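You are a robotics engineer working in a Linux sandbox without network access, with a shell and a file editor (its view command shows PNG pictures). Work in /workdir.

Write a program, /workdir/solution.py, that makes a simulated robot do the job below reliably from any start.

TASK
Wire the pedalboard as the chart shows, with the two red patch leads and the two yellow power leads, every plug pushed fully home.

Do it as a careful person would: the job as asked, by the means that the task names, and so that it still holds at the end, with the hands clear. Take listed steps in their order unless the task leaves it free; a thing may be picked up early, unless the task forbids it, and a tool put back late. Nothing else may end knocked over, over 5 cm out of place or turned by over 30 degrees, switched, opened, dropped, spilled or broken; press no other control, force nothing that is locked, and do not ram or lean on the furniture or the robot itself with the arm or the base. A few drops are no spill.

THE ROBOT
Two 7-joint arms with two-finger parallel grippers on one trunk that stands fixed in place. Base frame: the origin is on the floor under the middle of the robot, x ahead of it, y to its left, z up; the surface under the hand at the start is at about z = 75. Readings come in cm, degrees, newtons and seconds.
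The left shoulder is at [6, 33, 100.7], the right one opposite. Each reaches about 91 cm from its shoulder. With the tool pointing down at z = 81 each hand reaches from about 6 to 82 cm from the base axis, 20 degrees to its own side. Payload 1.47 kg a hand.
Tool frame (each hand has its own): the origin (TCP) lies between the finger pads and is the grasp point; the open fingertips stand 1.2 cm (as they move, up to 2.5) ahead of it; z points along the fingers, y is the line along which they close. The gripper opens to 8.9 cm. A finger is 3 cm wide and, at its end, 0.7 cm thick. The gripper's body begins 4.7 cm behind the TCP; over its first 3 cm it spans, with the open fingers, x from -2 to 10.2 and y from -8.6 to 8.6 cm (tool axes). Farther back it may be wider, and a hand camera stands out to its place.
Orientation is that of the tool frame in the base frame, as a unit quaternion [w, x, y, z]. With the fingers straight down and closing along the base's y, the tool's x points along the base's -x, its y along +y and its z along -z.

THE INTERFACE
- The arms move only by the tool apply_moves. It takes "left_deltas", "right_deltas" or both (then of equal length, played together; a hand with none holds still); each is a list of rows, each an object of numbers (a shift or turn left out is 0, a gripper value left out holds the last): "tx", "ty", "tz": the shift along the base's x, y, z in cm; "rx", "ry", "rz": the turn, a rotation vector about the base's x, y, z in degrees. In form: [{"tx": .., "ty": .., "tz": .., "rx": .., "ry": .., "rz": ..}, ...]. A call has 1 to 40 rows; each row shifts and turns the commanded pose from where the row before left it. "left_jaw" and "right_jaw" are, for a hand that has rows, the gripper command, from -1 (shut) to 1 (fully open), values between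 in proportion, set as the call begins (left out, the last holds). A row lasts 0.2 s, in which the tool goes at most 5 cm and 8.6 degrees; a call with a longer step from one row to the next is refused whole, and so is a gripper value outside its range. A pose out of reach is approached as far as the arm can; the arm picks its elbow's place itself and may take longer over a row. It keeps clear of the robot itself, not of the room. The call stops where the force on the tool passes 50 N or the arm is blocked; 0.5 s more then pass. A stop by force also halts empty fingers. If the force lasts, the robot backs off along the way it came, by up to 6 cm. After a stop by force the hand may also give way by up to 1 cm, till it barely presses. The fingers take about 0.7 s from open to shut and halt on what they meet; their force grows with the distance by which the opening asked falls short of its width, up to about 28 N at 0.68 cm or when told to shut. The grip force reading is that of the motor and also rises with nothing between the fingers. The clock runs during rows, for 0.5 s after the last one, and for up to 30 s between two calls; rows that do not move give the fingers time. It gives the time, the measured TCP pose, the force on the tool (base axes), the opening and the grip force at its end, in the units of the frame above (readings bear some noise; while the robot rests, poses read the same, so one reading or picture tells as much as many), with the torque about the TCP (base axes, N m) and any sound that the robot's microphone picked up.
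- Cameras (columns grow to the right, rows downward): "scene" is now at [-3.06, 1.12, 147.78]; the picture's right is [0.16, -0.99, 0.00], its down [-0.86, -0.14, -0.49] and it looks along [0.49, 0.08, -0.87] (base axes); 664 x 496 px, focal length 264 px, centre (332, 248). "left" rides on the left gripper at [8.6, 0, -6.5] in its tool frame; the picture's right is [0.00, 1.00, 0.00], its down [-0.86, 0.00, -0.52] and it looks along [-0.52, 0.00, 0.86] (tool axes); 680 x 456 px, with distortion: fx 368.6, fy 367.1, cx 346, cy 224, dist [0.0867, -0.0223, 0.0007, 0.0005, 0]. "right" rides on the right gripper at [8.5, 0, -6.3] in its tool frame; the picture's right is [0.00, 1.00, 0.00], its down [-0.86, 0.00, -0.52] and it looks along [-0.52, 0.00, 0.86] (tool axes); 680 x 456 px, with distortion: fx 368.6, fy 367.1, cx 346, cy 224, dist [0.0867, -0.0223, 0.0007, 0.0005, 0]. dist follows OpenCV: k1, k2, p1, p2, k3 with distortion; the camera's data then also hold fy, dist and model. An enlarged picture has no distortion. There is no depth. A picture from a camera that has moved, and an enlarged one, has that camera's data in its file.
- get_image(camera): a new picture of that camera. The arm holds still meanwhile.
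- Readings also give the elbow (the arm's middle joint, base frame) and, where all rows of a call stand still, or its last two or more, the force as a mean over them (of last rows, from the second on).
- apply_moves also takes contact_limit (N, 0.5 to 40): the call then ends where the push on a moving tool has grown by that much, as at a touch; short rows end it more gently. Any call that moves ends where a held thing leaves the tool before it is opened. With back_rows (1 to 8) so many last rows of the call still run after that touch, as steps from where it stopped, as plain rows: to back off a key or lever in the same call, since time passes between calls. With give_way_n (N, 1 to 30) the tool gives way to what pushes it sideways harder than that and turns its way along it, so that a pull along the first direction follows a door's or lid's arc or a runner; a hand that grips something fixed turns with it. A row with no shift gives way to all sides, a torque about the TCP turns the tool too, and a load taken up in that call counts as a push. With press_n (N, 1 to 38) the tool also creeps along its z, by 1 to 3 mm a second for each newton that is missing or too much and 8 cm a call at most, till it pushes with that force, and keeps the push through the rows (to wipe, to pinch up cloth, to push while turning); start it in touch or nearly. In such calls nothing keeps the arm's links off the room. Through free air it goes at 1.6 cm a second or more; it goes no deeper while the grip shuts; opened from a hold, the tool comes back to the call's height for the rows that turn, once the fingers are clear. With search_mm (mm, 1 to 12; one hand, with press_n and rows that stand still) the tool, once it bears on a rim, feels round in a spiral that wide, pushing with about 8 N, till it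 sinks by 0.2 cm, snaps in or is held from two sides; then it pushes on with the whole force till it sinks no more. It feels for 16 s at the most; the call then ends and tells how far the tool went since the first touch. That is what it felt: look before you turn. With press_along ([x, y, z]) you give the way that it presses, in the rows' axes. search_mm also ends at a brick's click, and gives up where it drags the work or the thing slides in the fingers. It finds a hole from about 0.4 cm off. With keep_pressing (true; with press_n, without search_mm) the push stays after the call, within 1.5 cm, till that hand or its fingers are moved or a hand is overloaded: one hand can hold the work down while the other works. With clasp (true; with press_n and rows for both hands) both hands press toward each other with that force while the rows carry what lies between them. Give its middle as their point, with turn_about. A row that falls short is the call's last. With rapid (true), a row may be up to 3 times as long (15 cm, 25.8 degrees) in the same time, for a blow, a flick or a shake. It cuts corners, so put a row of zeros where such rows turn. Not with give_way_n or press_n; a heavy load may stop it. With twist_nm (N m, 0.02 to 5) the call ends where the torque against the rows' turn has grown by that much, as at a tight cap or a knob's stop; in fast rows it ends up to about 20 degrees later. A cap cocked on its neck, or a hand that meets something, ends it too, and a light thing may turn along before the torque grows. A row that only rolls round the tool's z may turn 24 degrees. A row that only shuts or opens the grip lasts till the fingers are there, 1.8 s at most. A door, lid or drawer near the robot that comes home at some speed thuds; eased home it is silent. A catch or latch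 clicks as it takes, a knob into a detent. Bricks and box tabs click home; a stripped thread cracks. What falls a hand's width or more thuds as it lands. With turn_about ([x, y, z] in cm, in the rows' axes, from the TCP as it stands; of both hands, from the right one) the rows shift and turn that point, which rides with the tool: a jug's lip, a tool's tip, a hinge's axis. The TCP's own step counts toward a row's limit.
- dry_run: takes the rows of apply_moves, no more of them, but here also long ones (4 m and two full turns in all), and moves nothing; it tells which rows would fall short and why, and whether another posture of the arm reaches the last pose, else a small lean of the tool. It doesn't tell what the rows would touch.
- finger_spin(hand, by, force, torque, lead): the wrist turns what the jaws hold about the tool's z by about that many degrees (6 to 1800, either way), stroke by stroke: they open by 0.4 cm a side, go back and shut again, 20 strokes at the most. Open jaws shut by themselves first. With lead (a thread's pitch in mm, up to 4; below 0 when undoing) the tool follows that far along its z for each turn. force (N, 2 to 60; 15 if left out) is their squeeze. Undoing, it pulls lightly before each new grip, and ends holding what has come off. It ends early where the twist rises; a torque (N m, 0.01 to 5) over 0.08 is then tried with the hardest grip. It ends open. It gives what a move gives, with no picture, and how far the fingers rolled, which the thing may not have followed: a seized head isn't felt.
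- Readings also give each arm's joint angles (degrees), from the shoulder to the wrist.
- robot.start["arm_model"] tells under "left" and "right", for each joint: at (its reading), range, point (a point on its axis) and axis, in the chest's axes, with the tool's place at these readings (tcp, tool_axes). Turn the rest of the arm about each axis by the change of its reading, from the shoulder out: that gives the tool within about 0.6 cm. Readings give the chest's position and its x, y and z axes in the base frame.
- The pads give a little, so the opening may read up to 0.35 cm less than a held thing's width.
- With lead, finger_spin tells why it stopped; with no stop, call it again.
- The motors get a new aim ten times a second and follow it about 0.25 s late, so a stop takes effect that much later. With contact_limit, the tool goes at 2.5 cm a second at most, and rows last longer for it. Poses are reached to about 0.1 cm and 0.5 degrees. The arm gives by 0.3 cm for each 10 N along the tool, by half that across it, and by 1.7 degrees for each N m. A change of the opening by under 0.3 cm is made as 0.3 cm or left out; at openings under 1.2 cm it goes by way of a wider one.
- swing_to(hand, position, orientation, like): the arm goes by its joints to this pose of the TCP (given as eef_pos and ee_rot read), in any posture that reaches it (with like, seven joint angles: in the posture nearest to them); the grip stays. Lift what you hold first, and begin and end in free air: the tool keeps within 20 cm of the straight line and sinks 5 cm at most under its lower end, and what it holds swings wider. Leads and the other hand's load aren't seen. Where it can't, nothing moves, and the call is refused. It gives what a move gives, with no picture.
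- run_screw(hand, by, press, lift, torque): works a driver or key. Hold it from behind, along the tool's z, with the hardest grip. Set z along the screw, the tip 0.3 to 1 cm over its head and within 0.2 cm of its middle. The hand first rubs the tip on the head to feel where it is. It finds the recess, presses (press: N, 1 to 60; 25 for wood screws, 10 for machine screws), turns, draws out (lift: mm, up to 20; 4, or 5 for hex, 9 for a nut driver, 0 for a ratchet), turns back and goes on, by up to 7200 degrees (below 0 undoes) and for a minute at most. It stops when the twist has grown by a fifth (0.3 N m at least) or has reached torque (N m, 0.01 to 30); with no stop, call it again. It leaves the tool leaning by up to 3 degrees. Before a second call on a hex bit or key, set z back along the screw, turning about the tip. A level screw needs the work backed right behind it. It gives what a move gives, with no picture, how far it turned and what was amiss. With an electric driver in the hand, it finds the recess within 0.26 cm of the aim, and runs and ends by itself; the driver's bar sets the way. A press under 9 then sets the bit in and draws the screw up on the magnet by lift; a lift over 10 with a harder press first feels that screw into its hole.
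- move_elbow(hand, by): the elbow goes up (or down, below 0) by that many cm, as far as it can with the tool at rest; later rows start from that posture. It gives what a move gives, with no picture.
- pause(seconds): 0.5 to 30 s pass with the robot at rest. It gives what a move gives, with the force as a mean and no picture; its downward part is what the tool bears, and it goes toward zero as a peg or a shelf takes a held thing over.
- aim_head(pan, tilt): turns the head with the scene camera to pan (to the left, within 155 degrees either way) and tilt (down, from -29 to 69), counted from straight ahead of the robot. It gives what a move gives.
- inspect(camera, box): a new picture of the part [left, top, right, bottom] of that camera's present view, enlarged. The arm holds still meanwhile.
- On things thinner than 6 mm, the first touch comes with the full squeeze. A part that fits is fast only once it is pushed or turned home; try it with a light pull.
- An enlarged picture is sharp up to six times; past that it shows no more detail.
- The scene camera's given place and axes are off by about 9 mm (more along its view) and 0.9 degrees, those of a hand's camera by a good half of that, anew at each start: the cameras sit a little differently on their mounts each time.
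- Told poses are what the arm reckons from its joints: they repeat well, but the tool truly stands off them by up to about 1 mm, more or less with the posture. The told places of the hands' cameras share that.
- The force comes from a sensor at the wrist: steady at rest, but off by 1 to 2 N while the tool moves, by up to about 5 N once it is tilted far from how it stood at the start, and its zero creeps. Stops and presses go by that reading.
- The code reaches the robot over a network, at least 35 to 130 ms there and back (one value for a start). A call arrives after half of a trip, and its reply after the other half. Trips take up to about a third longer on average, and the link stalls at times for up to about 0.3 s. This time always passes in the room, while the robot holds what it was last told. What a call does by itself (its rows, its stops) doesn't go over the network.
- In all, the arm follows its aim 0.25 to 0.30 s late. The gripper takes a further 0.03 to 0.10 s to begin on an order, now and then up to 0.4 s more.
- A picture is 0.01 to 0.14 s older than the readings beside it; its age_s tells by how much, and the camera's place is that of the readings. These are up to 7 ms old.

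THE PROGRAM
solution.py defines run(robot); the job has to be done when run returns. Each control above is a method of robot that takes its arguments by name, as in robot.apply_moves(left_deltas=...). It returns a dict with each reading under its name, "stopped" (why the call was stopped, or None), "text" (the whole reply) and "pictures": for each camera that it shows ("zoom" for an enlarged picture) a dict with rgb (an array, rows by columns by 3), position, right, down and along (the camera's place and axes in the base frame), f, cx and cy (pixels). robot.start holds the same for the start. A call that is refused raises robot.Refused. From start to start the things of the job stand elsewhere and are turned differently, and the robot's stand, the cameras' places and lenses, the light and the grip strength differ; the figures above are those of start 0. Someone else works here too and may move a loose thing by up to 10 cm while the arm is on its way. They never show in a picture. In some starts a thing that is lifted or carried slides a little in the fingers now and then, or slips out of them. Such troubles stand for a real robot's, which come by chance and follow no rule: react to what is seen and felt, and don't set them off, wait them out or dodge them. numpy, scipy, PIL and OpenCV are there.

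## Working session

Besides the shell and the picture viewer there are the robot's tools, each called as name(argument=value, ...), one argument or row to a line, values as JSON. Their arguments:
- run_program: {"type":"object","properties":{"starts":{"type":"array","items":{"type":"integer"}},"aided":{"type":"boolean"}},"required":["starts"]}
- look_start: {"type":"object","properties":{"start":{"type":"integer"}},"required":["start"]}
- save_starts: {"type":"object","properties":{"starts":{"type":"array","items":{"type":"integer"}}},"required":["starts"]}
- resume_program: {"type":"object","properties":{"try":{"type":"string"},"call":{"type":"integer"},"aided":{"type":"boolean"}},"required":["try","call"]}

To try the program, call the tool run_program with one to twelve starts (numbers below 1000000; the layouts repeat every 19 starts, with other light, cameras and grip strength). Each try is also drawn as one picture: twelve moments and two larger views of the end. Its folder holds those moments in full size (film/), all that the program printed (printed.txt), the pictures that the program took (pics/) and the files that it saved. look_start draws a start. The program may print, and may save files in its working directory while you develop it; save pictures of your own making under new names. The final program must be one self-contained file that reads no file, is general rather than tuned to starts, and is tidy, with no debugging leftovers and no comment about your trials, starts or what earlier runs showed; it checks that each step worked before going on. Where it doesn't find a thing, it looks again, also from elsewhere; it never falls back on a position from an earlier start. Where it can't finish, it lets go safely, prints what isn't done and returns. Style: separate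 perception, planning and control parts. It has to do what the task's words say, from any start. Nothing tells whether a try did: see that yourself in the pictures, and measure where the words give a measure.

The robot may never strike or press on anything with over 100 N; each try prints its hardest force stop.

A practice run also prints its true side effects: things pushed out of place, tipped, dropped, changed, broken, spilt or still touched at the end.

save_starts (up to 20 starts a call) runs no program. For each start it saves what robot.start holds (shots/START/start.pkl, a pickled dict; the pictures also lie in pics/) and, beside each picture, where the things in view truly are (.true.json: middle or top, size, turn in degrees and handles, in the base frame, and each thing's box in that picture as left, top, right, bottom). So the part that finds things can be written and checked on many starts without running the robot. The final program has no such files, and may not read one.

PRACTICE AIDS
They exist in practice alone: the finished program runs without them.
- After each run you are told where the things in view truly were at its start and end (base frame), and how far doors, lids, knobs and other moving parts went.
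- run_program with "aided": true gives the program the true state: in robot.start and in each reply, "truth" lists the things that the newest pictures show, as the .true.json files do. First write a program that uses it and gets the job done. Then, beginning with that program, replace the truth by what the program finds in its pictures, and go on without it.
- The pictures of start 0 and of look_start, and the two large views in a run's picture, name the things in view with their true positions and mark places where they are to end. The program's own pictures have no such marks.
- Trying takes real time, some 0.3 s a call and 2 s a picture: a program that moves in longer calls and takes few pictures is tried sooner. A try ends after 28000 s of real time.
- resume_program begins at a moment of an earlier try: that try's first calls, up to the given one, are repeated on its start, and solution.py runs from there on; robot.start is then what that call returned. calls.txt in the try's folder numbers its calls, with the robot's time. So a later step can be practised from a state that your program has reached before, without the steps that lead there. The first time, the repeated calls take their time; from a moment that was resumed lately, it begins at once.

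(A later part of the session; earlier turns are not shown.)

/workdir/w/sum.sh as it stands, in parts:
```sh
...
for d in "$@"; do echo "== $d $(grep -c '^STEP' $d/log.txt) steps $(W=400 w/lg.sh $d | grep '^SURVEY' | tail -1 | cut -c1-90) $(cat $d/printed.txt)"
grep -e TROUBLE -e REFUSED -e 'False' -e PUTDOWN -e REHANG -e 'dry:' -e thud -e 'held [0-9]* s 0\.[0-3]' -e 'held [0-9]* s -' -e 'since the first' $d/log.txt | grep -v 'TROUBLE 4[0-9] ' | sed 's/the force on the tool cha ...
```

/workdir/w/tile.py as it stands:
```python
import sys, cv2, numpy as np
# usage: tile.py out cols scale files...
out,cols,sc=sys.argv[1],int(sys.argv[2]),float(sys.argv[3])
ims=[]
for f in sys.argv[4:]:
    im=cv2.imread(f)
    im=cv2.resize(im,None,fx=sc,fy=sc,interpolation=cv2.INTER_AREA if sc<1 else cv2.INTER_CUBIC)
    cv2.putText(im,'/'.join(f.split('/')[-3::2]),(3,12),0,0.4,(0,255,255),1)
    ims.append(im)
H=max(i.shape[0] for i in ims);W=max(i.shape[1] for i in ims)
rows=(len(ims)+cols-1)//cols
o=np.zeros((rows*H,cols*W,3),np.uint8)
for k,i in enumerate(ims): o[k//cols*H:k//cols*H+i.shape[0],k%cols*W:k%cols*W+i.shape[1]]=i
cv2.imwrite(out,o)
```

run_program(
  starts=[2,21,40,59,78,97,116,135,154,173,306,344],
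  aided=true,
)

```text
start 2: the program ran to its end; ended at 768 s after 350 calls; force stops 0; side effects: none; picture: runs/049_start2/film.png
truly, at the start (base frame, cm): red patch lead middle [41.2, 9.7, 75.4]; jack plug middle [42.3, 0.1, 75.7], turned 169.0 degrees; jack plug middle [36.4, 1.3, 75.7], turned 169.0 degrees; red patch lead middle [42.3, -23.0, 75.4]; jack plug middle [36.8, -15.0, 75.7], turned 16.0 degrees; jack plug middle [42.6, -13.4, 75.7], turned 16.0 degrees; yellow power lead middle [27.5, 1.1, 75.2]; power plug middle [28.6, -10.3, 75.5], turned 177.0 degrees; power plug middle [22.6, -10.0, 75.5], turned 177.0 degrees; yellow power lead middle [26.9, -12.3, 75.3]; power plug middle [23.4, -0.8, 75.5], turned -2.0 degrees; power plug middle [29.4, -1.0, 75.5], turned -2.0 degrees; pedalboard middle [53.7, -2.6, 79.7], turned -89.0 degrees
truly, at the end (base frame, cm): red patch lead middle [37.6, 9.4, 79.5]; jack plug middle [46.7, 12.0, 80.4], turned -89.0 degrees; jack plug middle [46.7, 7.2, 80.4], turned -89.0 degrees; red patch lead middle [38.8, -1.8, 79.0]; jack plug middle [47.1, -5.1, 80.4], turned -89.0 degrees; jack plug middle [46.9, -0.4, 80.4], turned -88.0 degrees; yellow power lead middle [38.9, -10.9, 77.5]; power plug middle [46.8, -25.2, 80.4], turned -89.0 degrees; yellow power lead middle [36.2, -15.5, 77.3]; power plug middle [46.4, -9.0, 80.4], turned -89.0 degrees; power plug middle [46.7, -21.4, 80.4], turned -89.0 degrees; purple key switch middle [40.7, -47.8, 76.5], turned -180.0 degrees; blue key switch middle [44.9, -52.2, 76.5], turned 0.0 degrees; switch rack middle [44.9, -50.0, 75.5], turned -90.0 degrees; orange key switch middle [49.1, -47.8, 76.5], turned -90.0 degrees; keypad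 case middle [45.9, -66.0, 76.7], turned -90.0 degrees

start 21: the program ran to its end; ended at 806 s after 353 calls; force stops 0; side effects: none; picture: runs/049_start21/film.png
truly, at the start (base frame, cm): red patch lead middle [41.2, 9.7, 75.4]; jack plug middle [42.3, 0.1, 75.7], turned 169.0 degrees; jack plug middle [36.4, 1.3, 75.7], turned 169.0 degrees; red patch lead middle [42.3, -23.0, 75.4]; jack plug middle [36.8, -15.0, 75.7], turned 16.0 degrees; jack plug middle [42.6, -13.4, 75.7], turned 16.0 degrees; yellow power lead middle [27.5, 1.1, 75.2]; power plug middle [28.6, -10.3, 75.5], turned 177.0 degrees; power plug middle [22.6, -10.0, 75.5], turned 177.0 degrees; yellow power lead middle [26.9, -12.3, 75.3]; power plug middle [23.4, -0.8, 75.5], turned -2.0 degrees; power plug middle [29.4, -1.0, 75.5], turned -2.0 degrees; pedalboard middle [53.7, -2.6, 79.7], turned -89.0 degrees
truly, at the end (base frame, cm): red patch lead middle [37.6, 9.3, 79.4]; jack plug middle [46.7, 12.0, 80.4], turned -89.0 degrees; jack plug middle [46.8, 7.2, 80.4], turned -89.0 degrees; red patch lead middle [38.8, -1.7, 79.1]; jack plug middle [47.1, -5.2, 80.4], turned -89.0 degrees; jack plug middle [47.0, -0.4, 80.4], turned -88.0 degrees; yellow power lead middle [40.6, -10.7, 76.9]; power plug middle [46.8, -25.2, 80.4], turned -89.0 degrees; power plug middle [46.2, 3.4, 80.4], turned -89.0 degrees; yellow power lead middle [36.2, -15.6, 77.2]; power plug middle [46.4, -9.0, 80.4], turned -89.0 degrees; power plug middle [46.7, -21.4, 80.4], turned -88.0 degrees; purple key switch middle [40.7, -47.8, 76.5], turned -180.0 degrees; blue key switch middle [44.9, -52.2, 76.5], turned 0.0 degrees; switch rack middle [44.9, -50.0, 75.5],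 turned -90.0 degrees; orange key switch middle [49.1, -47.8, 76.5], turned -90.0 degrees

start 40: the program ran to its end; ended at 828 s after 363 calls; force stops 0; side effects: none; picture: runs/049_start40/film.png
truly, at the start (base frame, cm): red patch lead middle [41.2, 9.7, 75.4]; jack plug middle [42.3, 0.1, 75.7], turned 169.0 degrees; jack plug middle [36.4, 1.3, 75.7], turned 169.0 degrees; red patch lead middle [42.3, -23.0, 75.4]; jack plug middle [36.8, -15.0, 75.7], turned 16.0 degrees; jack plug middle [42.6, -13.4, 75.7], turned 16.0 degrees; yellow power lead middle [27.5, 1.1, 75.2]; power plug middle [28.6, -10.3, 75.5], turned 177.0 degrees; power plug middle [22.6, -10.0, 75.5], turned 177.0 degrees; yellow power lead middle [26.9, -12.3, 75.3]; power plug middle [23.4, -0.8, 75.5], turned -2.0 degrees; power plug middle [29.4, -1.0, 75.5], turned -2.0 degrees; pedalboard middle [53.7, -2.6, 79.7], turned -89.0 degrees; purple key switch middle [40.7, -47.8, 76.5], turned -180.0 degrees; orange key switch middle [49.1, -47.8, 76.5], turned -90.0 degrees; wiring chart middle [75.8, 2.8, 88.3], turned -98.0 degrees
truly, at the end (base frame, cm): red patch lead middle [37.6, 9.3, 79.5]; jack plug middle [46.7, 12.0, 80.4], turned -89.0 degrees; jack plug middle [46.8, 7.2, 80.4], turned -89.0 degrees; red patch lead middle [38.9, -1.6, 79.0]; jack plug middle [47.1, -5.2, 80.4], turned -89.0 degrees; jack plug middle [47.0, -0.4, 80.4], turned -88.0 degrees; yellow power lead middle [40.7, -10.8, 76.9]; power plug middle [46.8, -25.2, 80.4], turned -89.0 degrees; power plug middle [46.2, 3.4, 80.4], turned -89.0 degrees; yellow power lead middle [36.2, -15.4, 77.2]; power plug middle [46.4, -9.0, 80.4], turned -89.0 degrees; power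 plug middle [46.6, -21.4, 80.4], turned -89.0 degrees; purple key switch middle [40.7, -47.8, 76.5], turned -180.0 degrees; blue key switch middle [44.9, -52.2, 76.5], turned 0.0 degrees; switch rack middle [44.9, -50.0, 75.5], turned -90.0 degrees; orange key switch middle [49.1, -47.8, 76.5], turned -90.0 degrees

start 59: the program ran to its end; ended at 772 s after 350 calls; force stops 0; side effects: none; picture: runs/049_start59/film.png
truly, at the start (base frame, cm): red patch lead middle [41.2, 9.7, 75.4]; jack plug middle [42.3, 0.1, 75.7], turned 169.0 degrees; jack plug middle [36.4, 1.3, 75.7], turned 169.0 degrees; red patch lead middle [42.3, -23.0, 75.4]; jack plug middle [36.8, -15.0, 75.7], turned 16.0 degrees; jack plug middle [42.6, -13.4, 75.7], turned 16.0 degrees; yellow power lead middle [27.5, 1.1, 75.2]; power plug middle [28.6, -10.3, 75.5], turned 177.0 degrees; power plug middle [22.6, -10.0, 75.5], turned 177.0 degrees; yellow power lead middle [26.9, -12.3, 75.3]; power plug middle [23.4, -0.8, 75.5], turned -2.0 degrees; power plug middle [29.4, -1.0, 75.5], turned -2.0 degrees; pedalboard middle [53.7, -2.6, 79.7], turned -89.0 degrees; purple key switch middle [40.7, -47.8, 76.5], turned -180.0 degrees; orange key switch middle [49.1, -47.8, 76.5], turned -90.0 degrees; switch rack middle [44.9, -50.0, 75.5], turned -90.0 degrees
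truly, at the end (base frame, cm): red patch lead middle [37.7, 9.3, 79.5]; jack plug middle [46.8, 12.0, 80.4], turned -89.0 degrees; jack plug middle [46.9, 7.2, 80.4], turned -89.0 degrees; red patch lead middle [38.9, -1.7, 78.9]; jack plug middle [47.0, -5.1, 80.4], turned -90.0 degrees; jack plug middle [47.0, -0.4, 80.4], turned -88.0 degrees; yellow power lead middle [40.9, -10.8, 78.1]; power plug middle [46.8, -25.2, 80.4], turned -89.0 degrees; power plug middle [46.2, 3.4, 80.4], turned -89.0 degrees; yellow power lead middle [36.1, -15.8, 77.5]; power plug middle [46.5, -9.0, 80.4], turned -89.0 degrees; power plug middle [46.7, -21.4, 80.4], turned -89.0 degrees; purple key switch middle [40.7, -47.8, 76.5], turned -180.0 degrees; blue key switch middle [44.9, -52.2, 76.5], turned 0.0 degrees; switch rack middle [44.9, -50.0, 75.5], turned -90.0 degrees; orange key switch middle [49.1, -47.8, 76.5], turned -90.0 degrees

start 78: the program ran to its end; ended at 808 s after 367 calls; force stops 0; side effects: none; picture: runs/049_start78/film.png
truly, at the start (base frame, cm): red patch lead middle [41.2, 9.7, 75.4]; jack plug middle [42.3, 0.1, 75.7], turned 169.0 degrees; jack plug middle [36.4, 1.3, 75.7], turned 169.0 degrees; red patch lead middle [42.3, -23.0, 75.4]; jack plug middle [36.8, -15.0, 75.7], turned 16.0 degrees; jack plug middle [42.6, -13.4, 75.7], turned 16.0 degrees; yellow power lead middle [27.5, 1.1, 75.2]; power plug middle [28.6, -10.3, 75.5], turned 177.0 degrees; power plug middle [22.6, -10.0, 75.5], turned 177.0 degrees; yellow power lead middle [26.9, -12.3, 75.3]; power plug middle [23.4, -0.8, 75.5], turned -2.0 degrees; power plug middle [29.4, -1.0, 75.5], turned -2.0 degrees; pedalboard middle [53.7,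 -2.6, 79.7], turned -89.0 degrees; purple key switch middle [40.7, -47.8, 76.5], turned -180.0 degrees; orange key switch middle [49.1, -47.8, 76.5], turned -90.0 degrees; switch rack middle [44.9, -50.0, 75.5], turned -90.0 degrees
truly, at the end (base frame, cm): red patch lead middle [37.6, 9.3, 79.5]; jack plug middle [46.7, 12.0, 80.4], turned -89.0 degrees; jack plug middle [46.8, 7.2, 80.4], turned -89.0 degrees; red patch lead middle [38.7, -1.9, 79.1]; jack plug middle [47.1, -5.1, 80.4], turned -89.0 degrees; jack plug middle [46.9, -0.4, 80.4], turned -88.0 degrees; yellow power lead middle [40.7, -10.7, 76.8]; power plug middle [46.8, -25.2, 80.4], turned -89.0 degrees; power plug middle [46.2, 3.4, 80.4], turned -88.0 degrees; yellow power lead middle [36.2, -15.6, 77.2]; power plug middle [46.5, -9.0, 80.4], turned -89.0 degrees; power plug middle [46.7, -21.4, 80.4], turned -89.0 degrees; purple key switch middle [40.7, -47.8, 76.5], turned -180.0 degrees; blue key switch middle [44.9, -52.2, 76.5], turned 0.0 degrees; switch rack middle [44.9, -50.0, 75.5], turned -90.0 degrees; orange key switch middle [49.1, -47.8, 76.5], turned -90.0 degrees

start 97: the program ran to its end; ended at 776 s after 350 calls; force stops 0; side effects: none; picture: runs/049_start97/film.png
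truly, at the start (base frame, cm): red patch lead middle [41.2, 9.7, 75.4]; jack plug middle [42.3, 0.1, 75.7], turned 169.0 degrees; jack plug middle [36.4, 1.3, 75.7], turned 169.0 degrees; red patch lead middle [42.3, -23.0, 75.4]; jack plug middle [36.8, -15.0, 75.7], turned 16.0 degrees; jack plug middle [42.6, -13.4, 75.7], turned 16.0 degrees; yellow power lead middle [27.5, 1.1, 75.2]; power plug middle [28.6, -10.3, 75.5], turned 177.0 degrees; power plug middle [22.6, -10.0, 75.5], turned 177.0 degrees; yellow power lead middle [26.9, -12.3, 75.3]; power plug middle [23.4, -0.8, 75.5], turned -2.0 degrees; power plug middle [29.4, -1.0, 75.5], turned -2.0 degrees; pedalboard middle [53.7, -2.6, 79.7], turned -89.0 degrees; purple key switch middle [40.7, -47.8, 76.5], turned -180.0 degrees; orange key switch middle [49.1, -47.8, 76.5], turned -90.0 degrees; switch rack middle [44.9, -50.0, 75.5], turned -90.0 degrees
truly, at the end (base frame, cm): red patch lead middle [37.8, 9.5, 79.5]; jack plug middle [46.9, 12.1, 80.4], turned -89.0 degrees; jack plug middle [46.9, 7.3, 80.4], turned -89.0 degrees; red patch lead middle [39.0, -1.6, 78.9]; jack plug middle [47.2, -5.1, 80.4], turned -90.0 degrees; jack plug middle [47.1, -0.3, 80.4], turned -89.0 degrees; yellow power lead middle [41.1, -10.8, 77.8]; power plug middle [46.7, -25.1, 80.4], turned -90.0 degrees; power plug middle [46.3, 3.5, 80.4], turned -89.0 degrees; yellow power lead middle [36.1, -15.7, 77.5]; power plug middle [46.5, -8.9, 80.4], turned -89.0 degrees; power plug middle [46.7, -21.3, 80.4], turned -89.0 degrees; purple key switch middle [40.7, -47.8, 76.5], turned -180.0 degrees; blue key switch middle [44.9, -52.2, 76.5], turned 0.0 degrees; switch rack middle [44.9, -50.0, 75.5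], turned -90.0 degrees; orange key switch middle [49.1, -47.8, 76.5], turned -90.0 degrees

start 116: the program ran to its end; ended at 708 s after 331 calls; force stops 0; side effects: none; picture: runs/049_start116/film.png
truly, at the start (base frame, cm): red patch lead middle [41.2, 9.7, 75.4]; jack plug middle [42.3, 0.1, 75.7], turned 169.0 degrees; jack plug middle [36.4, 1.3, 75.7], turned 169.0 degrees; red patch lead middle [42.3, -23.0, 75.4]; jack plug middle [36.8, -15.0, 75.7], turned 16.0 degrees; jack plug middle [42.6, -13.4, 75.7], turned 16.0 degrees; yellow power lead middle [27.5, 1.1, 75.2]; power plug middle [28.6, -10.3, 75.5], turned 177.0 degrees; power plug middle [22.6, -10.0, 75.5], turned 177.0 degrees; yellow power lead middle [26.9, -12.3, 75.3]; power plug middle [23.4, -0.8, 75.5], turned -2.0 degrees; power plug middle [29.4, -1.0, 75.5], turned -2.0 degrees; pedalboard middle [53.7, -2.7, 79.7], turned -89.0 degrees; wiring chart middle [75.8, 2.8, 88.3], turned -98.0 degrees
truly, at the end (base frame, cm): red patch lead middle [37.6, 9.4, 79.5]; jack plug middle [46.7, 12.0, 80.4], turned -89.0 degrees; jack plug middle [46.7, 7.2, 80.4], turned -89.0 degrees; red patch lead middle [38.9, -1.8, 78.9]; jack plug middle [47.1, -5.2, 80.4], turned -89.0 degrees; jack plug middle [47.0, -0.4, 80.4], turned -88.0 degrees; yellow power lead middle [40.9, -10.9, 78.1]; power plug middle [46.7, -25.2, 80.4], turned -89.0 degrees; power plug middle [46.1, 3.4, 80.4], turned -89.0 degrees; purple key switch middle [40.7, -47.8, 76.5], turned -180.0 degrees; blue key switch middle [44.9, -52.2, 76.5], turned 0.0 degrees; switch rack middle [44.9, -50.0, 75.5], turned -90.0 degrees; orange key switch middle [49.1, -47.8, 76.5],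 turned -90.0 degrees; keypad case middle [45.9, -66.0, 76.7], turned -90.0 degrees
Not done: no lead joins delay DC and supply 12V

start 135: the program ran to its end; ended at 904 s after 417 calls; force stops 0; side effects: none; picture: runs/049_start135/film.png
truly, at the start (base frame, cm): red patch lead middle [41.2, 9.7, 75.4]; jack plug middle [42.3, 0.1, 75.7], turned 169.0 degrees; jack plug middle [36.4, 1.3, 75.7], turned 169.0 degrees; red patch lead middle [42.3, -23.0, 75.4]; jack plug middle [36.8, -15.0, 75.7], turned 16.0 degrees; jack plug middle [42.6, -13.4, 75.7], turned 16.0 degrees; yellow power lead middle [27.5, 1.1, 75.2]; power plug middle [28.6, -10.3, 75.5], turned 177.0 degrees; power plug middle [22.6, -10.0, 75.5], turned 177.0 degrees; yellow power lead middle [26.9, -12.3, 75.3]; power plug middle [23.4, -0.8, 75.5], turned -2.0 degrees; power plug middle [29.4, -1.0, 75.5], turned -2.0 degrees; pedalboard middle [53.7, -2.6, 79.7], turned -89.0 degrees; purple key switch middle [40.7, -47.8, 76.5], turned -180.0 degrees; orange key switch middle [49.1, -47.8, 76.5], turned -90.0 degrees; switch rack middle [44.9, -50.0, 75.5], turned -90.0 degrees
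truly, at the end (base frame, cm): red patch lead middle [37.8, 9.1, 79.5]; jack plug middle [46.9, 11.9, 80.4], turned -88.0 degrees; jack plug middle [47.1, 7.1, 80.4], turned -88.0 degrees; red patch lead middle [39.0, -2.2, 79.3]; jack plug middle [47.5, -5.3, 80.4], turned -89.0 degrees; jack plug middle [47.3, -0.5, 80.4], turned -87.0 degrees; yellow power lead middle [41.2, -11.0, 78.7]; power plug middle [47.4, -25.3, 80.4], turned -88.0 degrees; power plug middle [46.5, 3.3, 80.4], turned -88.0 degrees; yellow power lead middle [42.9, -19.6, 80.3]; power plug middle [46.9, -9.1, 80.4], turned 92.0 degrees; power plug middle [47.3, -21.5, 80.4], turned -88.0 degrees; purple key switch middle [40.7, -47.8, 76.5], turned -180.0 degrees; blue key switch middle [44.9, -52.2, 76.5], turned 0.0 degrees; switch rack middle [44.9, -50.0, 75.5], turned -90.0 degrees; orange key switch middle [49.1, -47.8, 76.5], turned -90.0 degrees

start 154: the program ran to its end; ended at 766 s after 341 calls; force stops 0; side effects: none; picture: runs/049_start154/film.png
truly, at the start (base frame, cm): red patch lead middle [41.2, 9.7, 75.4]; jack plug middle [42.3, 0.1, 75.7], turned 169.0 degrees; jack plug middle [36.4, 1.3, 75.7], turned 169.0 degrees; red patch lead middle [42.3, -23.0, 75.4]; jack plug middle [36.8, -15.0, 75.7], turned 16.0 degrees; jack plug middle [42.6, -13.4, 75.7], turned 16.0 degrees; yellow power lead middle [27.5, 1.1, 75.2]; power plug middle [28.6, -10.3, 75.5], turned 177.0 degrees; power plug middle [22.6, -10.0, 75.5], turned 177.0 degrees; yellow power lead middle [26.9, -12.3, 75.3]; power plug middle [23.4, -0.8, 75.5], turned -2.0 degrees; power plug middle [29.4, -1.0, 75.5], turned -2.0 degrees; pedalboard middle [53.7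, -2.6, 79.7], turned -89.0 degrees; purple key switch middle [40.7, -47.8, 76.5], turned -180.0 degrees; orange key switch middle [49.1, -47.8, 76.5], turned -90.0 degrees; switch rack middle [44.9, -50.0, 75.5], turned -90.0 degrees
truly, at the end (base frame, cm): red patch lead middle [37.7, 9.4, 79.5]; jack plug middle [46.8, 12.0, 80.4], turned -89.0 degrees; jack plug middle [46.8, 7.2, 80.4], turned -89.0 degrees; red patch lead middle [38.8, -1.8, 79.0]; jack plug middle [47.0, -5.1, 80.4], turned -90.0 degrees; jack plug middle [46.9, -0.4, 80.4], turned -88.0 degrees; yellow power lead middle [40.9, -11.0, 78.1]; power plug middle [46.8, -25.2, 80.4], turned -89.0 degrees; power plug middle [46.2, 3.4, 80.4], turned -89.0 degrees; yellow power lead middle [36.0, -15.5, 77.5]; power plug middle [46.5, -9.0, 80.4], turned -89.0 degrees; power plug middle [46.7, -21.4, 80.4], turned -89.0 degrees; purple key switch middle [40.7, -47.8, 76.5], turned -180.0 degrees; blue key switch middle [44.9, -52.2, 76.5], turned 0.0 degrees; switch rack middle [44.9, -50.0, 75.5], turned -90.0 degrees; orange key switch middle [49.1, -47.8, 76.5], turned -90.0 degrees

start 173: the program ran to its end; ended at 531 s after 267 calls; force stops 0; side effects: pedal power b on the floor; pedal power a on the floor; picture: runs/049_start173/film.png
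truly, at the start (base frame, cm): red patch lead middle [41.2, 9.7, 75.4]; jack plug middle [42.3, 0.1, 75.7], turned 169.0 degrees; jack plug middle [36.4, 1.3, 75.7], turned 169.0 degrees; red patch lead middle [42.3, -23.0, 75.4]; jack plug middle [36.8, -15.0, 75.7], turned 16.0 degrees; jack plug middle [42.6, -13.4, 75.7], turned 16.0 degrees; yellow power lead middle [27.5, 1.1, 75.2]; power plug middle [28.6, -10.3, 75.5], turned 177.0 degrees; power plug middle [22.6, -10.0, 75.5], turned 177.0 degrees; yellow power lead middle [26.9, -12.3, 75.3]; power plug middle [23.4, -0.8, 75.5], turned -2.0 degrees; power plug middle [29.4, -1.0, 75.5], turned -2.0 degrees; pedalboard middle [53.7, -2.6, 79.7], turned -89.0 degrees
truly, at the end (base frame, cm): red patch lead middle [37.6, 9.4, 79.5]; jack plug middle [46.7, 12.0, 80.4], turned -89.0 degrees; jack plug middle [46.7, 7.2, 80.4], turned -89.0 degrees; red patch lead middle [38.6, -1.8, 79.2]; jack plug middle [46.9, -5.2, 80.4], turned -89.0 degrees; jack plug middle [46.9, -0.4, 80.4], turned -89.0 degrees; yellow power lead middle [23.6, 13.0, 2.3]; yellow power lead middle [23.0, -19.2, 2.0]; power plug middle [21.8, -34.5, 0.5], turned 170.0 degrees; power plug middle [9.9, -13.9, 5.1], turned 62.0 degrees; purple key switch middle [40.7, -47.8, 76.5], turned -180.0 degrees; blue key switch middle [44.9, -52.2, 76.5], turned 0.0 degrees; switch rack middle [44.9, -50.0, 75.5], turned -90.0 degrees; orange key switch middle [49.1, -47.8, 76.5], turned -90.0 degrees; keypad case middle [45.9, -66.0, 76.7], turned -90.0 degrees
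Not done: no lead joins chorus DC and supply 9V
Not done: no lead joins delay DC and supply 12V

start 306: the program ran to its end; ended at 765 s after 356 calls; force stops 0; side effects: none; picture: runs/049_start306/film.png
truly, at the start (base frame, cm): red patch lead middle [41.2, 9.7, 75.4]; jack plug middle [42.3, 0.1, 75.7], turned 169.0 degrees; jack plug middle [36.4, 1.3, 75.7], turned 169.0 degrees; red patch lead middle [42.3, -23.0, 75.4]; jack plug middle [36.8, -15.0, 75.7], turned 16.0 degrees; jack plug middle [42.6, -13.4, 75.7], turned 16.0 degrees; yellow power lead middle [27.5, 1.1, 75.2]; power plug middle [28.6, -10.3, 75.5], turned 177.0 degrees; power plug middle [22.6, -10.0, 75.5], turned 177.0 degrees; yellow power lead middle [26.9, -12.3, 75.3]; power plug middle [23.4, -0.8, 75.5], turned -2.0 degrees; power plug middle [29.4, -1.0, 75.5], turned -2.0 degrees; pedalboard middle [53.7, -2.6, 79.7], turned -89.0 degrees; wiring chart middle [75.8, 2.8, 88.3], turned -98.0 degrees
truly, at the end (base frame, cm): red patch lead middle [37.6, 9.3, 79.5]; jack plug middle [46.7, 12.0, 80.4], turned -89.0 degrees; jack plug middle [46.8, 7.2, 80.4], turned -89.0 degrees; red patch lead middle [38.9, -1.8, 78.9]; jack plug middle [47.1, -5.2, 80.4], turned -89.0 degrees; jack plug middle [46.9, -0.4, 80.4], turned -88.0 degrees; yellow power lead middle [41.2, -10.8, 77.9]; power plug middle [46.8, -25.2, 80.4], turned -89.0 degrees; power plug middle [46.2, 3.4, 80.4], turned -89.0 degrees; yellow power lead middle [36.1, -15.8, 77.5]; power plug middle [46.4, -9.0, 80.4], turned -89.0 degrees; power plug middle [46.7, -21.4, 80.4], turned -89.0 degrees; purple key switch middle [40.7, -47.8, 76.5], turned -180.0 degrees;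 blue key switch middle [44.9, -52.2, 76.5], turned 0.0 degrees; switch rack middle [44.9, -50.0, 75.5], turned -90.0 degrees; orange key switch middle [49.1, -47.8, 76.5], turned -90.0 degrees

start 344: the program ran to its end; ended at 1231 s after 557 calls; force stops 0; side effects: none; picture: runs/049_start344/film.png
truly, at the start (base frame, cm): red patch lead middle [41.2, 9.7, 75.4]; jack plug middle [42.3, 0.1, 75.7], turned 169.0 degrees; jack plug middle [36.4, 1.3, 75.7], turned 169.0 degrees; red patch lead middle [42.3, -23.0, 75.4]; jack plug middle [36.8, -15.0, 75.7], turned 16.0 degrees; jack plug middle [42.6, -13.4, 75.7], turned 16.0 degrees; yellow power lead middle [27.5, 1.1, 75.2]; power plug middle [28.6, -10.3, 75.5], turned 177.0 degrees; power plug middle [22.6, -10.0, 75.5], turned 177.0 degrees; yellow power lead middle [26.9, -12.3, 75.3]; power plug middle [23.4, -0.8, 75.5], turned -2.0 degrees; power plug middle [29.4, -1.0, 75.5], turned -2.0 degrees; pedalboard middle [53.7, -2.6, 79.7], turned -89.0 degrees; wiring chart middle [75.8, 2.8, 88.3], turned -98.0 degrees
truly, at the end (base frame, cm): red patch lead middle [37.6, 9.3, 79.5]; jack plug middle [46.7, 12.0, 80.4], turned -89.0 degrees; jack plug middle [46.8, 7.2, 80.4], turned -89.0 degrees; red patch lead middle [38.9, -1.7, 78.8]; jack plug middle [47.1, -5.1, 80.4], turned -89.0 degrees; jack plug middle [46.9, -0.4, 80.4], turned -88.0 degrees; yellow power lead middle [40.8, -10.9, 77.8]; power plug middle [46.8, -25.2, 80.4], turned -89.0 degrees; power plug middle [46.2, 3.4, 80.4], turned -88.0 degrees; yellow power lead middle [42.5, -18.1, 77.6]; power plug middle [46.5, -9.0, 80.4], turned 91.0 degrees; power plug middle [46.7, -21.4,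 80.5], turned 89.0 degrees; purple key switch middle [40.7, -47.8, 76.5], turned -180.0 degrees; blue key switch middle [44.9, -52.2, 76.5], turned 0.0 degrees; switch rack middle [44.9, -50.0, 75.5], turned -90.0 degrees; orange key switch middle [49.1, -47.8, 76.5], turned -90.0 degrees
```

```bash
cd /workdir; cp -r src w/src_049; for d in runs/049_*; do echo "== $d"; grep -e '^STEP' -e TROUBLE -e REFUSED -e thud -e slid -e LAST -e PUTDOWN -e REHANG -e 'False' $d/log.txt | grep -v -e 'TROUBLE 4[0-9] ' -e 'STEP r.*c[0-4]\.[0-9]$' | sed 's/the force on the tool changed.*/TOUCH/; s/; the commanded.*//; s/chorus DC+supply//; s/delay DC+supply//; s/stopped in//' | cut -c1-100 | tr '\n' '|' | tr -s ' '; echo; done
```

```text
== runs/049_start116
STEP y (19.7,-5.9,-103) right -102/2.4 AHEAD4.0 -> 9V HANG w-188 @(19.0,-0.8) c14.0| TROUBLE 222 row 13 (right hand): TOUCH| slid 0.04| [226] ['heard: thud, thud, thud']| LASTRESORT| LASTRESORT| LASTRESORT|
== runs/049_start135
 TROUBLE 59 row 3 (left hand): the held thing left the tool| PUTDOWN ['left'] [0.0]|STEP r (10.4,6.7,-101) left -99/2.8 -> chorus IN @(12.0,29.0) c10.6|STEP y (20.2,-5.9,-109) right -108/1.8 -> 9V HANG w-196 @(19.0,-0.9) c15.9|STEP y (25.6,-0.7,108) right 109/2.4 AHEAD-4.0 -> 12V HANG w203 @(19.0,-0.9) c7.3| TROUBLE 299 row 12 (right hand): TOUCH| slid 0.04| push supply 12V False False n 16 peak 14.4 end(u,v,h) [-1.61 -0.13 -1.34] | 0.24:6/1 0.26:9/1 0.31| STICKS False| TROUBLE 364 the plug has slid too far in the fingers| TROUBLE 369 the plug has slid too far in the fingers| PUTDOWN ['right'] [0.96]|STEP y (13.7,-22.0,-111) right -109/2.4 AHEAD2.0 -> supply 12V c4.6| TROUBLE 391 row 12 (right hand): TOUCH| slid 0.06|
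== runs/049_start154
STEP y (19.1,-6.2,-96) right -95/2.1 AHEAD6.0 -> 9V HANG w-180 @(19.0,-0.9) c17.3| TROUBLE 217 row 12 (right hand): TOUCH| slid 0.07|STEP y (24.0,-0.8,110) right 111/2.4 AHEAD-6.0 -> 12V HANG w204 @(19.0,-0.9) c5.4| TROUBLE 283 row 13 (right hand): TOUCH| slid 0.09|
== runs/049_start173
 [157] ['heard: thud, thud, thud']| LASTRESORT| LASTRESORT| LASTRESORT|
== runs/049_start2
STEP y (21.3,-5.2,-122) left -121/2.1 -> 9V HANG w-203 @(18.8,7.2) c17.4|STEP y (20.5,2.8,76) left 78/2.4 -> 12V HANG w-171 @(18.8,7.2) c0.3| TROUBLE 323 row 1 (left hand): TOUCH|
== runs/049_start21
STEP y (19.1,-6.1,-96) right -95/2.1 AHEAD6.0 -> 9V HANG w-182 @(19.0,-0.8) c15.9| TROUBLE 225 row 12 (right hand): TOUCH| slid 0.05|STEP y (22.0,0.4,79) left 80/2.4 -> 12V HANGLOW w-167 @(18.8,7.2) c3.1|
== runs/049_start306
STEP y (19.1,-6.1,-96) right -94/2.1 AHEAD6.0 -> 9V HANG w-181 @(19.0,-0.8) c15.7| TROUBLE 223 row 11 (right hand): TOUCH| slid 0.07|STEP y (17.7,0.7,74) right 76/2.4 -> 12V HANG w200 @(19.0,-0.8) c0.0|
== runs/049_start344
STEP y (19.1,-6.1,-96) right -95/2.1 AHEAD6.0 -> 9V HANG w-180 @(19.0,-0.9) c15.2| TROUBLE 223 row 11 (right hand): TOUCH| slid 0.08|STEP y (24.7,-0.9,112) right 113/2.4 AHEAD-6.0 -> 12V HANG w191 @(19.0,-0.9) c5.8| TROUBLE 286 row 13 (right hand): TOUCH| slid 0.15| TROUBLE 327 row 2 (right hand): TOUCH| TROUBLE 331 row 2 (right hand): TOUCH| PUTDOWN ['right'] [0.99]|STEP y (13.9,-18.6,-101) right -99/2.4 AHEAD4.0 -> supply 12V c8.0| TROUBLE 351 row 12 (right hand): TOUCH| slid 0.11| push supply 12V False False n 8 peak 0.2 end(u,v,h) [-1.26 0.08 0.1 ] | | STICKS False| push supply 12V False False n 8 peak 0.3 end(u,v,h) [-1.21 0.05 0.11] | | STICKS False| push supply 12V False False n 9 peak 4.2 end(u,v,h) [-1.26 -0.06 -0.03] | 1.26:4/1 1.26:3/2|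 STICKS False| TROUBLE 401 the plug doesn't go into supply 12V| PUTDOWN ['right'] [0.96]|STEP y (18.1,-19.4,-86) right -85/2.4 AHEAD4.0 -> supply 12V c9.8| TROUBLE 419 row 12 (right hand): TOUCH| slid 0.09| push supply 12V False False n 9 peak 4.3 end(u,v,h) [-1.23 0.03 0.01] | 1.23:4/1 1.23:2/1| STICKS False| push supply 12V False False n 8 peak 0.4 end(u,v,h) [-1.21 0.06 0.07] | | STICKS False| push supply 12V False False n 8 peak 0.3 end(u,v,h) [-1.2 0.05 0.08] | | STICKS False| TROUBLE 470 the plug doesn't go into supply 12V| PUTDOWN ['right'] [0.99]|STEP y delay DC left 1/2.0 -> 12V HANG w243 @(18.8,7.1) c13.1|
== runs/049_start40
 TROUBLE 140 row 3 (right hand): the held thing left the tool| PUTDOWN ['right'] [0.0]|STEP r (10.7,-14.5,106) right 107/2.8 -> delay IN @(12.0,-26.4) c9.8|STEP y (19.7,-6.0,-104) right -102/2.4 AHEAD4.0 -> 9V HANG w-188 @(19.0,-0.8) c14.8| TROUBLE 239 row 12 (right hand): TOUCH| slid 0.10|STEP y (21.0,1.0,75) left 76/2.4 -> 12V HANGLOW w-172 @(18.8,7.2) c2.6|
== runs/049_start59
STEP y (19.1,-6.1,-95) right -94/2.1 AHEAD6.0 -> 9V HANG w-177 @(19.0,-0.8) c18.1| TROUBLE 223 row 12 (right hand): TOUCH| slid 0.05|STEP y (23.3,-0.1,107) right 108/1.8 -> 12V HANG w200 @(19.0,-0.8) c7.4|
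== runs/049_start78
 TROUBLE 142 row 2 (right hand): the held thing left the tool| PUTDOWN ['right'] [0.0]|STEP r (10.1,-14.4,104) right 106/2.8 -> delay IN @(12.0,-26.4) c9.8|STEP y (19.2,-6.1,-99) right -98/2.4 AHEAD6.0 -> 9V HANG w-185 @(19.0,-0.9) c14.0| TROUBLE 243 row 12 (right hand): TOUCH| slid 0.05|STEP y (20.6,1.9,70) left 72/2.4 -> 12V HANGLOW w-174 @(18.8,7.1) c2.3|
== runs/049_start97
STEP y (19.5,-6.2,-101) right -100/2.4 AHEAD4.0 -> 9V HANG w-186 @(19.0,-0.9) c14.3| TROUBLE 221 row 12 (right hand): TOUCH| slid 0.05|STEP y (23.6,-0.5,109) right 110/2.4 AHEAD-6.0 -> 12V HANG w199 @(19.0,-0.9) c5.1| TROUBLE 289 row 12 (right hand): TOUCH| slid 0.12|
```

```bash
cd /workdir && grep -v -e park runs/049_start173/log.txt | sed -n '12,34p' | cut -c1-230; echo; grep -v park runs/049_start344/log.txt | sed -n '/STEP y (24.7/,/STEP y delay DC/p' | cut -c1-250;  python3 w/tile.py /tmp/a.png 4 0.62 runs/049_start173/sv0{4,5}.jpg runs/049_start116/sv0{6,7}.jpg runs/049_start344/sv0{7,8,9}.jpg runs/049_start135/sv07.jpg
```

```text
STEP r (12.5,22.4,72) left 73/2.8 -> fuzz OUT    c0.7
  close (12.4,22.3,70)
  held 2 s 0.84 dtip [-0.07 -0.02] pitch 0.1 off [2. 6.] w 1.36 truth-prior [ 0.04 -0.03  0.01] tilt 90 yaw 1
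  push fuzz OUT True True n 18 peak 16.5 end(u,v,h) [-3.06 -0.02 -0.05] | 1.10:4/2 1.22:6/1 1.60:3/1 1.78:6/2 1.88:9/1 1.93:14/4 1.94:16/2 1.95:17/1 2.44:11/2 2.72:10/2 3.06:11/1 3.06:3/3
SURVEY 4 call 129 t 265.0 board 47.61 -2.75 1.33 ['r:fuzz OUT-chorus IN', 'r:(10.4,-14.5,106)-(4.6,-12.9,107)', 'y:(24.2,1.4,89)-(18.2,1.1,90)', 'y:(19.0,-6.1,-96)-(25.0,-5.6,-96)'] {'fuzz OUT': -0.02, 'chorus IN': 0.06}
STEP r (10.4,-14.5,106) right 108/2.8 -> delay IN  @(12.0,-26.4)  c3.9
  close (10.4,-14.5,105)
  held 3 s 0.74 dtip [0.2 0.1] pitch 1.3 off [ 9. -5.] w 1.36 truth-prior [0.02 0.05 0.05] tilt 92 yaw -0
  [157] ['heard: thud, thud, thud']
  push delay IN True True n 17 peak 16.1 end(u,v,h) [-2.89 -0.02 -0.06] | 1.10:3/1 1.22:6/2 1.63:3/1 1.79:5/1 1.91:10/3 1.99:14/3 2.01:15/2 2.02:16/1 2.43:10/2 2.88:9/1 2.89:2/5
SURVEY 5 call 170 t 354.9 board 47.61 -2.75 1.33 ['r:fuzz OUT-chorus IN', 'r:delay IN-(12.5,-15.1,-73)'] {'fuzz OUT': -0.02, 'chorus IN': 0.06, 'delay IN': 0.06}
HANDVIEW 6 call 174 t 360.9 board 47.61 -2.75 1.33 ['r:fuzz OUT-chorus IN', 'r:delay IN-(12.3,-15.2,-72)'] {'fuzz OUT': -0.02, 'chorus IN': 0.06, 'delay IN': 0.06}
HANDVIEW 7 call 179 t 370.2 board 47.61 -2.75 1.33 ['r:fuzz OUT-chorus IN', 'r:delay IN-(12.8,-15.0,-71)'] {'fuzz OUT': -0.02, 'chorus IN': 0.06, 'delay IN': 0.06}
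STEP r (12.5,-15.1,-73) right -71/2.8 -> chorus OUT    c1.2
  close (12.6,-14.9,-69)
  held 4 s 0.75 dtip [-0.01  0.  ] pitch 0.1 off [ 9. -5.] w 1.32 truth-prior [ 0.   -0.01  0.04] tilt 90 yaw -0
  push chorus OUT True True n 17 peak 17.1 end(u,v,h) [-2.94  0.01  0.  ] | 1.08:3/2 1.21:6/3 1.57:3/1 1.80:5/1 1.86:9/3 1.94:12/2 2.02:16/4 2.03:17/2 2.48:12/3 2.93:10/2 2.94:2/5
SURVEY 8 call 218 t 449.7 board 47.61 -2.75 1.33 ['r:fuzz OUT-chorus IN', 'r:chorus OUT-delay IN'] {'fuzz OUT': -0.02, 'chorus IN': 0.06, 'chorus OUT': 0.06, 'delay IN': 0.1}
HANDVIEW 9 call 222 t 455.5 board 47.61 -2.75 1.33 ['r:fuzz OUT-chorus IN', 'r:chorus OUT-delay IN'] {'fuzz OUT': -0.02, 'chorus IN': 0.06, 'chorus OUT': 0.06, 'delay IN': 0.1}
HANDVIEW 10 call 227 t 465.3 board 47.61 -2.75 1.33 ['r:fuzz OUT-chorus IN', 'r:chorus OUT-delay IN'] {'fuzz OUT': -0.02, 'chorus IN': 0.06, 'chorus OUT': 0.06, 'delay IN': 0.1}
SURVEY 11 call 231 t 470.6 board 47.61 -2.75 1.33 ['r:fuzz OUT-chorus IN', 'r:chorus OUT-delay IN'] {'fuzz OUT': -0.1, 'chorus IN': 0.06, 'chorus OUT': 0.06, 'delay IN': 0.1}
HANDVIEW 12 call 235 t 476.2 board 47.61 -2.75 1.33 ['r:fuzz OUT-chorus IN', 'r:chorus OUT-delay IN'] {'fuzz OUT': -0.1, 'chorus IN': 0.06, 'chorus OUT': 0.06, 'delay IN': 0.1}
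HANDVIEW 13 call 240 t 485.1 board 47.61 -2.75 1.33 ['r:fuzz OUT-chorus IN', 'r:chorus OUT-delay IN'] {'fuzz OUT': -0.1, 'chorus IN': 0.06, 'chorus OUT': 0.06, 'delay IN': 0.1}

STEP y (24.7,-0.9,112) right 113/2.4 AHEAD-6.0 -> delay DC+supply 12V HANG w191 @(19.0,-0.9)  c5.8
  close (24.7,-0.9,112)
  [286] ["stopped in row 13 (right hand): the force on the tool changed by as much as was asked; the commanded pose now lies on the row's line, as far along as the tool got"]
  TROUBLE 286 stopped in row 13 (right hand): the force on the tool changed by as much as was asked; the commanded pose now lies on the row's line, as far along as the tool got
  slid 0.15
  hang 3 [ 0.59 -1.34 -0.72] err [-0.12  0.05  0.1 ] ax [-0.06 -0.01] true [ 0.64 -1.4  -0.82] 5 0.9s
  hang 4 [ 0.56 -1.32 -0.72] err [-0.15  0.07  0.11] ax [-0.06 -0.01] true [ 0.64 -1.4  -0.82] 5 0.8s
  caught True 0.96 [7.5, 11.1, 16.8, 148.6, 97.9, 84.9, 20.1] [-26.0, -38.1, 18.2, 99.7, 51.7, 114.6, 101.4]
  held 7 s 0.68 dtip [0.12 0.08] pitch -1.0 off [ 3. -9.] w 0.96 truth-prior [-0.04  0.07  0.01] tilt 89 yaw -179
  push delay DC True True n 11 peak 10.9 end(u,v,h) [-0.99 -0.01 -0.02] | 0.14:3/1 0.27:5/2 0.29:6/1 0.40:6/0 0.45:8/1 0.53:11/2 0.99:8/2 0.99:2/5
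  held 8 s 0.31 dtip [ 0.87 -0.05] pitch -0.4 off [ 1. -3.] w 0.99 truth-prior [-0.14 -0.07 -0.04] tilt 89 yaw 179
  [327] ["stopped in row 2 (right hand): the force on the tool changed by as much as was asked; the commanded pose now lies on the row's line, as far along as the tool got"]
  TROUBLE 327 stopped in row 2 (right hand): the force on the tool changed by as much as was asked; the commanded pose now lies on the row's line, as far along as the tool got
  held 9 s 0.31 dtip [ 0.84 -0.01] pitch 0.0 off [ 1. -4.] w 0.99 truth-prior [-0.12 -0.01 -0.08] tilt 90 yaw 180
  [331] ["stopped in row 2 (right hand): the force on the tool changed by as much as was asked; the commanded pose now lies on the row's line, as far along as the tool got"]
  TROUBLE 331 stopped in row 2 (right hand): the force on the tool changed by as much as was asked; the commanded pose now lies on the row's line, as far along as the tool got
  PUTDOWN ['right'] [0.99]
SURVEY 8 call 341 t 801.8 board 47.65 -2.71 1.34 ['r:fuzz OUT-chorus IN', 'r:chorus OUT-delay IN', 'y:chorus DC-supply 9V', 'y:delay DC-(13.9,-18.6,-101)'] {'fuzz OUT': -0.02, 'chorus IN': -0.02, 'chorus DC': -0.14, 'chorus OUT': 0.06, 'delay IN': -0
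STEP y (13.9,-18.6,-101) right -99/2.4 AHEAD4.0 -> supply 12V    c8.0
  close (13.9,-18.6,-101)
  [351] ["stopped in row 12 (right hand): the force on the tool changed by as much as was asked; the commanded pose now lies on the row's line, as far along as the tool got"]
  TROUBLE 351 stopped in row 12 (right hand): the force on the tool changed by as much as was asked; the commanded pose now lies on the row's line, as far along as the tool got
  slid 0.11
  held 10 s 0.13 dtip [-0.32 -0.44] pitch -2.0 off [-1. -5.] w 0.96 truth-prior [-1.55  0.01 -0.42] tilt 92 yaw 174
  push supply 12V False False n 8 peak 0.2 end(u,v,h) [-1.26  0.08  0.1 ] | 
  STICKS False
  held 11 s 0.14 dtip [-1.77 -0.04] pitch -0.1 off [ 0. -5.] w 0.96 truth-prior [-0.11 -0.   -0.02] tilt 91 yaw 176
  push supply 12V False False n 8 peak 0.3 end(u,v,h) [-1.21  0.05  0.11] | 
  STICKS False
  held 12 s 0.20 dtip [-1.78  0.06] pitch 1.4 off [ 0. -5.] w 0.96 truth-prior [-0.04  0.04  0.03] tilt 91 yaw 176
  push supply 12V False False n 9 peak 4.2 end(u,v,h) [-1.26 -0.06 -0.03] | 1.26:4/1 1.26:3/2
  STICKS False
  TROUBLE 401 the plug doesn't go into supply 12V
  PUTDOWN ['right'] [0.96]
SURVEY 9 call 411 t 926.0 board 47.70 -2.69 1.29 ['r:fuzz OUT-chorus IN', 'r:chorus OUT-delay IN', 'y:chorus DC-supply 9V', 'y:delay DC-(18.1,-19.4,-86)'] {'fuzz OUT': 0.06, 'chorus IN': -0.02, 'chorus DC': -0.06, 'chorus OUT': 0.06, 'delay IN': 0.06
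STEP y (18.1,-19.4,-86) right -85/2.4 AHEAD4.0 -> supply 12V    c9.8
  close (18.2,-19.7,-87)
  [419] ["stopped in row 12 (right hand): the force on the tool changed by as much as was asked; the commanded pose now lies on the row's line, as far along as the tool got"]
  TROUBLE 419 stopped in row 12 (right hand): the force on the tool changed by as much as was asked; the commanded pose now lies on the row's line, as far along as the tool got
  slid 0.09
  held 13 s 0.23 dtip [-0.95  0.11] pitch 4.0 off [-3. -4.] w 0.99 truth-prior [-1.78  0.03 -0.09] tilt 89 yaw -177
  push supply 12V False False n 9 peak 4.3 end(u,v,h) [-1.23  0.03  0.01] | 1.23:4/1 1.23:2/1
  STICKS False
  held 14 s 0.24 dtip [-0.98  0.22] pitch 5.6 off [-3. -5.] w 0.99 truth-prior [-1.82 -0.04 -0.05] tilt 89 yaw -179
  push supply 12V False False n 8 peak 0.4 end(u,v,h) [-1.21  0.06  0.07] | 
  STICKS False
  held 15 s 0.26 dtip [-0.97  0.23] pitch 6.0 off [-3. -5.] w 0.99 truth-prior [-1.84  0.04 -0.04] tilt 89 yaw -179
  push supply 12V False False n 8 peak 0.3 end(u,v,h) [-1.2   0.05  0.08] | 
  STICKS False
  TROUBLE 470 the plug doesn't go into supply 12V
  PUTDOWN ['right'] [0.99]
SURVEY 10 call 480 t 1050.8 board 47.70 -2.69 1.29 ['r:fuzz OUT-chorus IN', 'r:chorus OUT-delay IN', 'y:chorus DC-supply 9V', 'y:delay DC-(18.3,-19.2,-81)'] {'fuzz OUT': 0.06, 'chorus IN': -0.02, 'chorus DC': -0.06, 'chorus OUT': 0.06, 'delay IN': -0
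STEP y delay DC left 1/2.0 -> delay DC+supply 12V HANG w243 @(18.8,7.1)  c13.1
```

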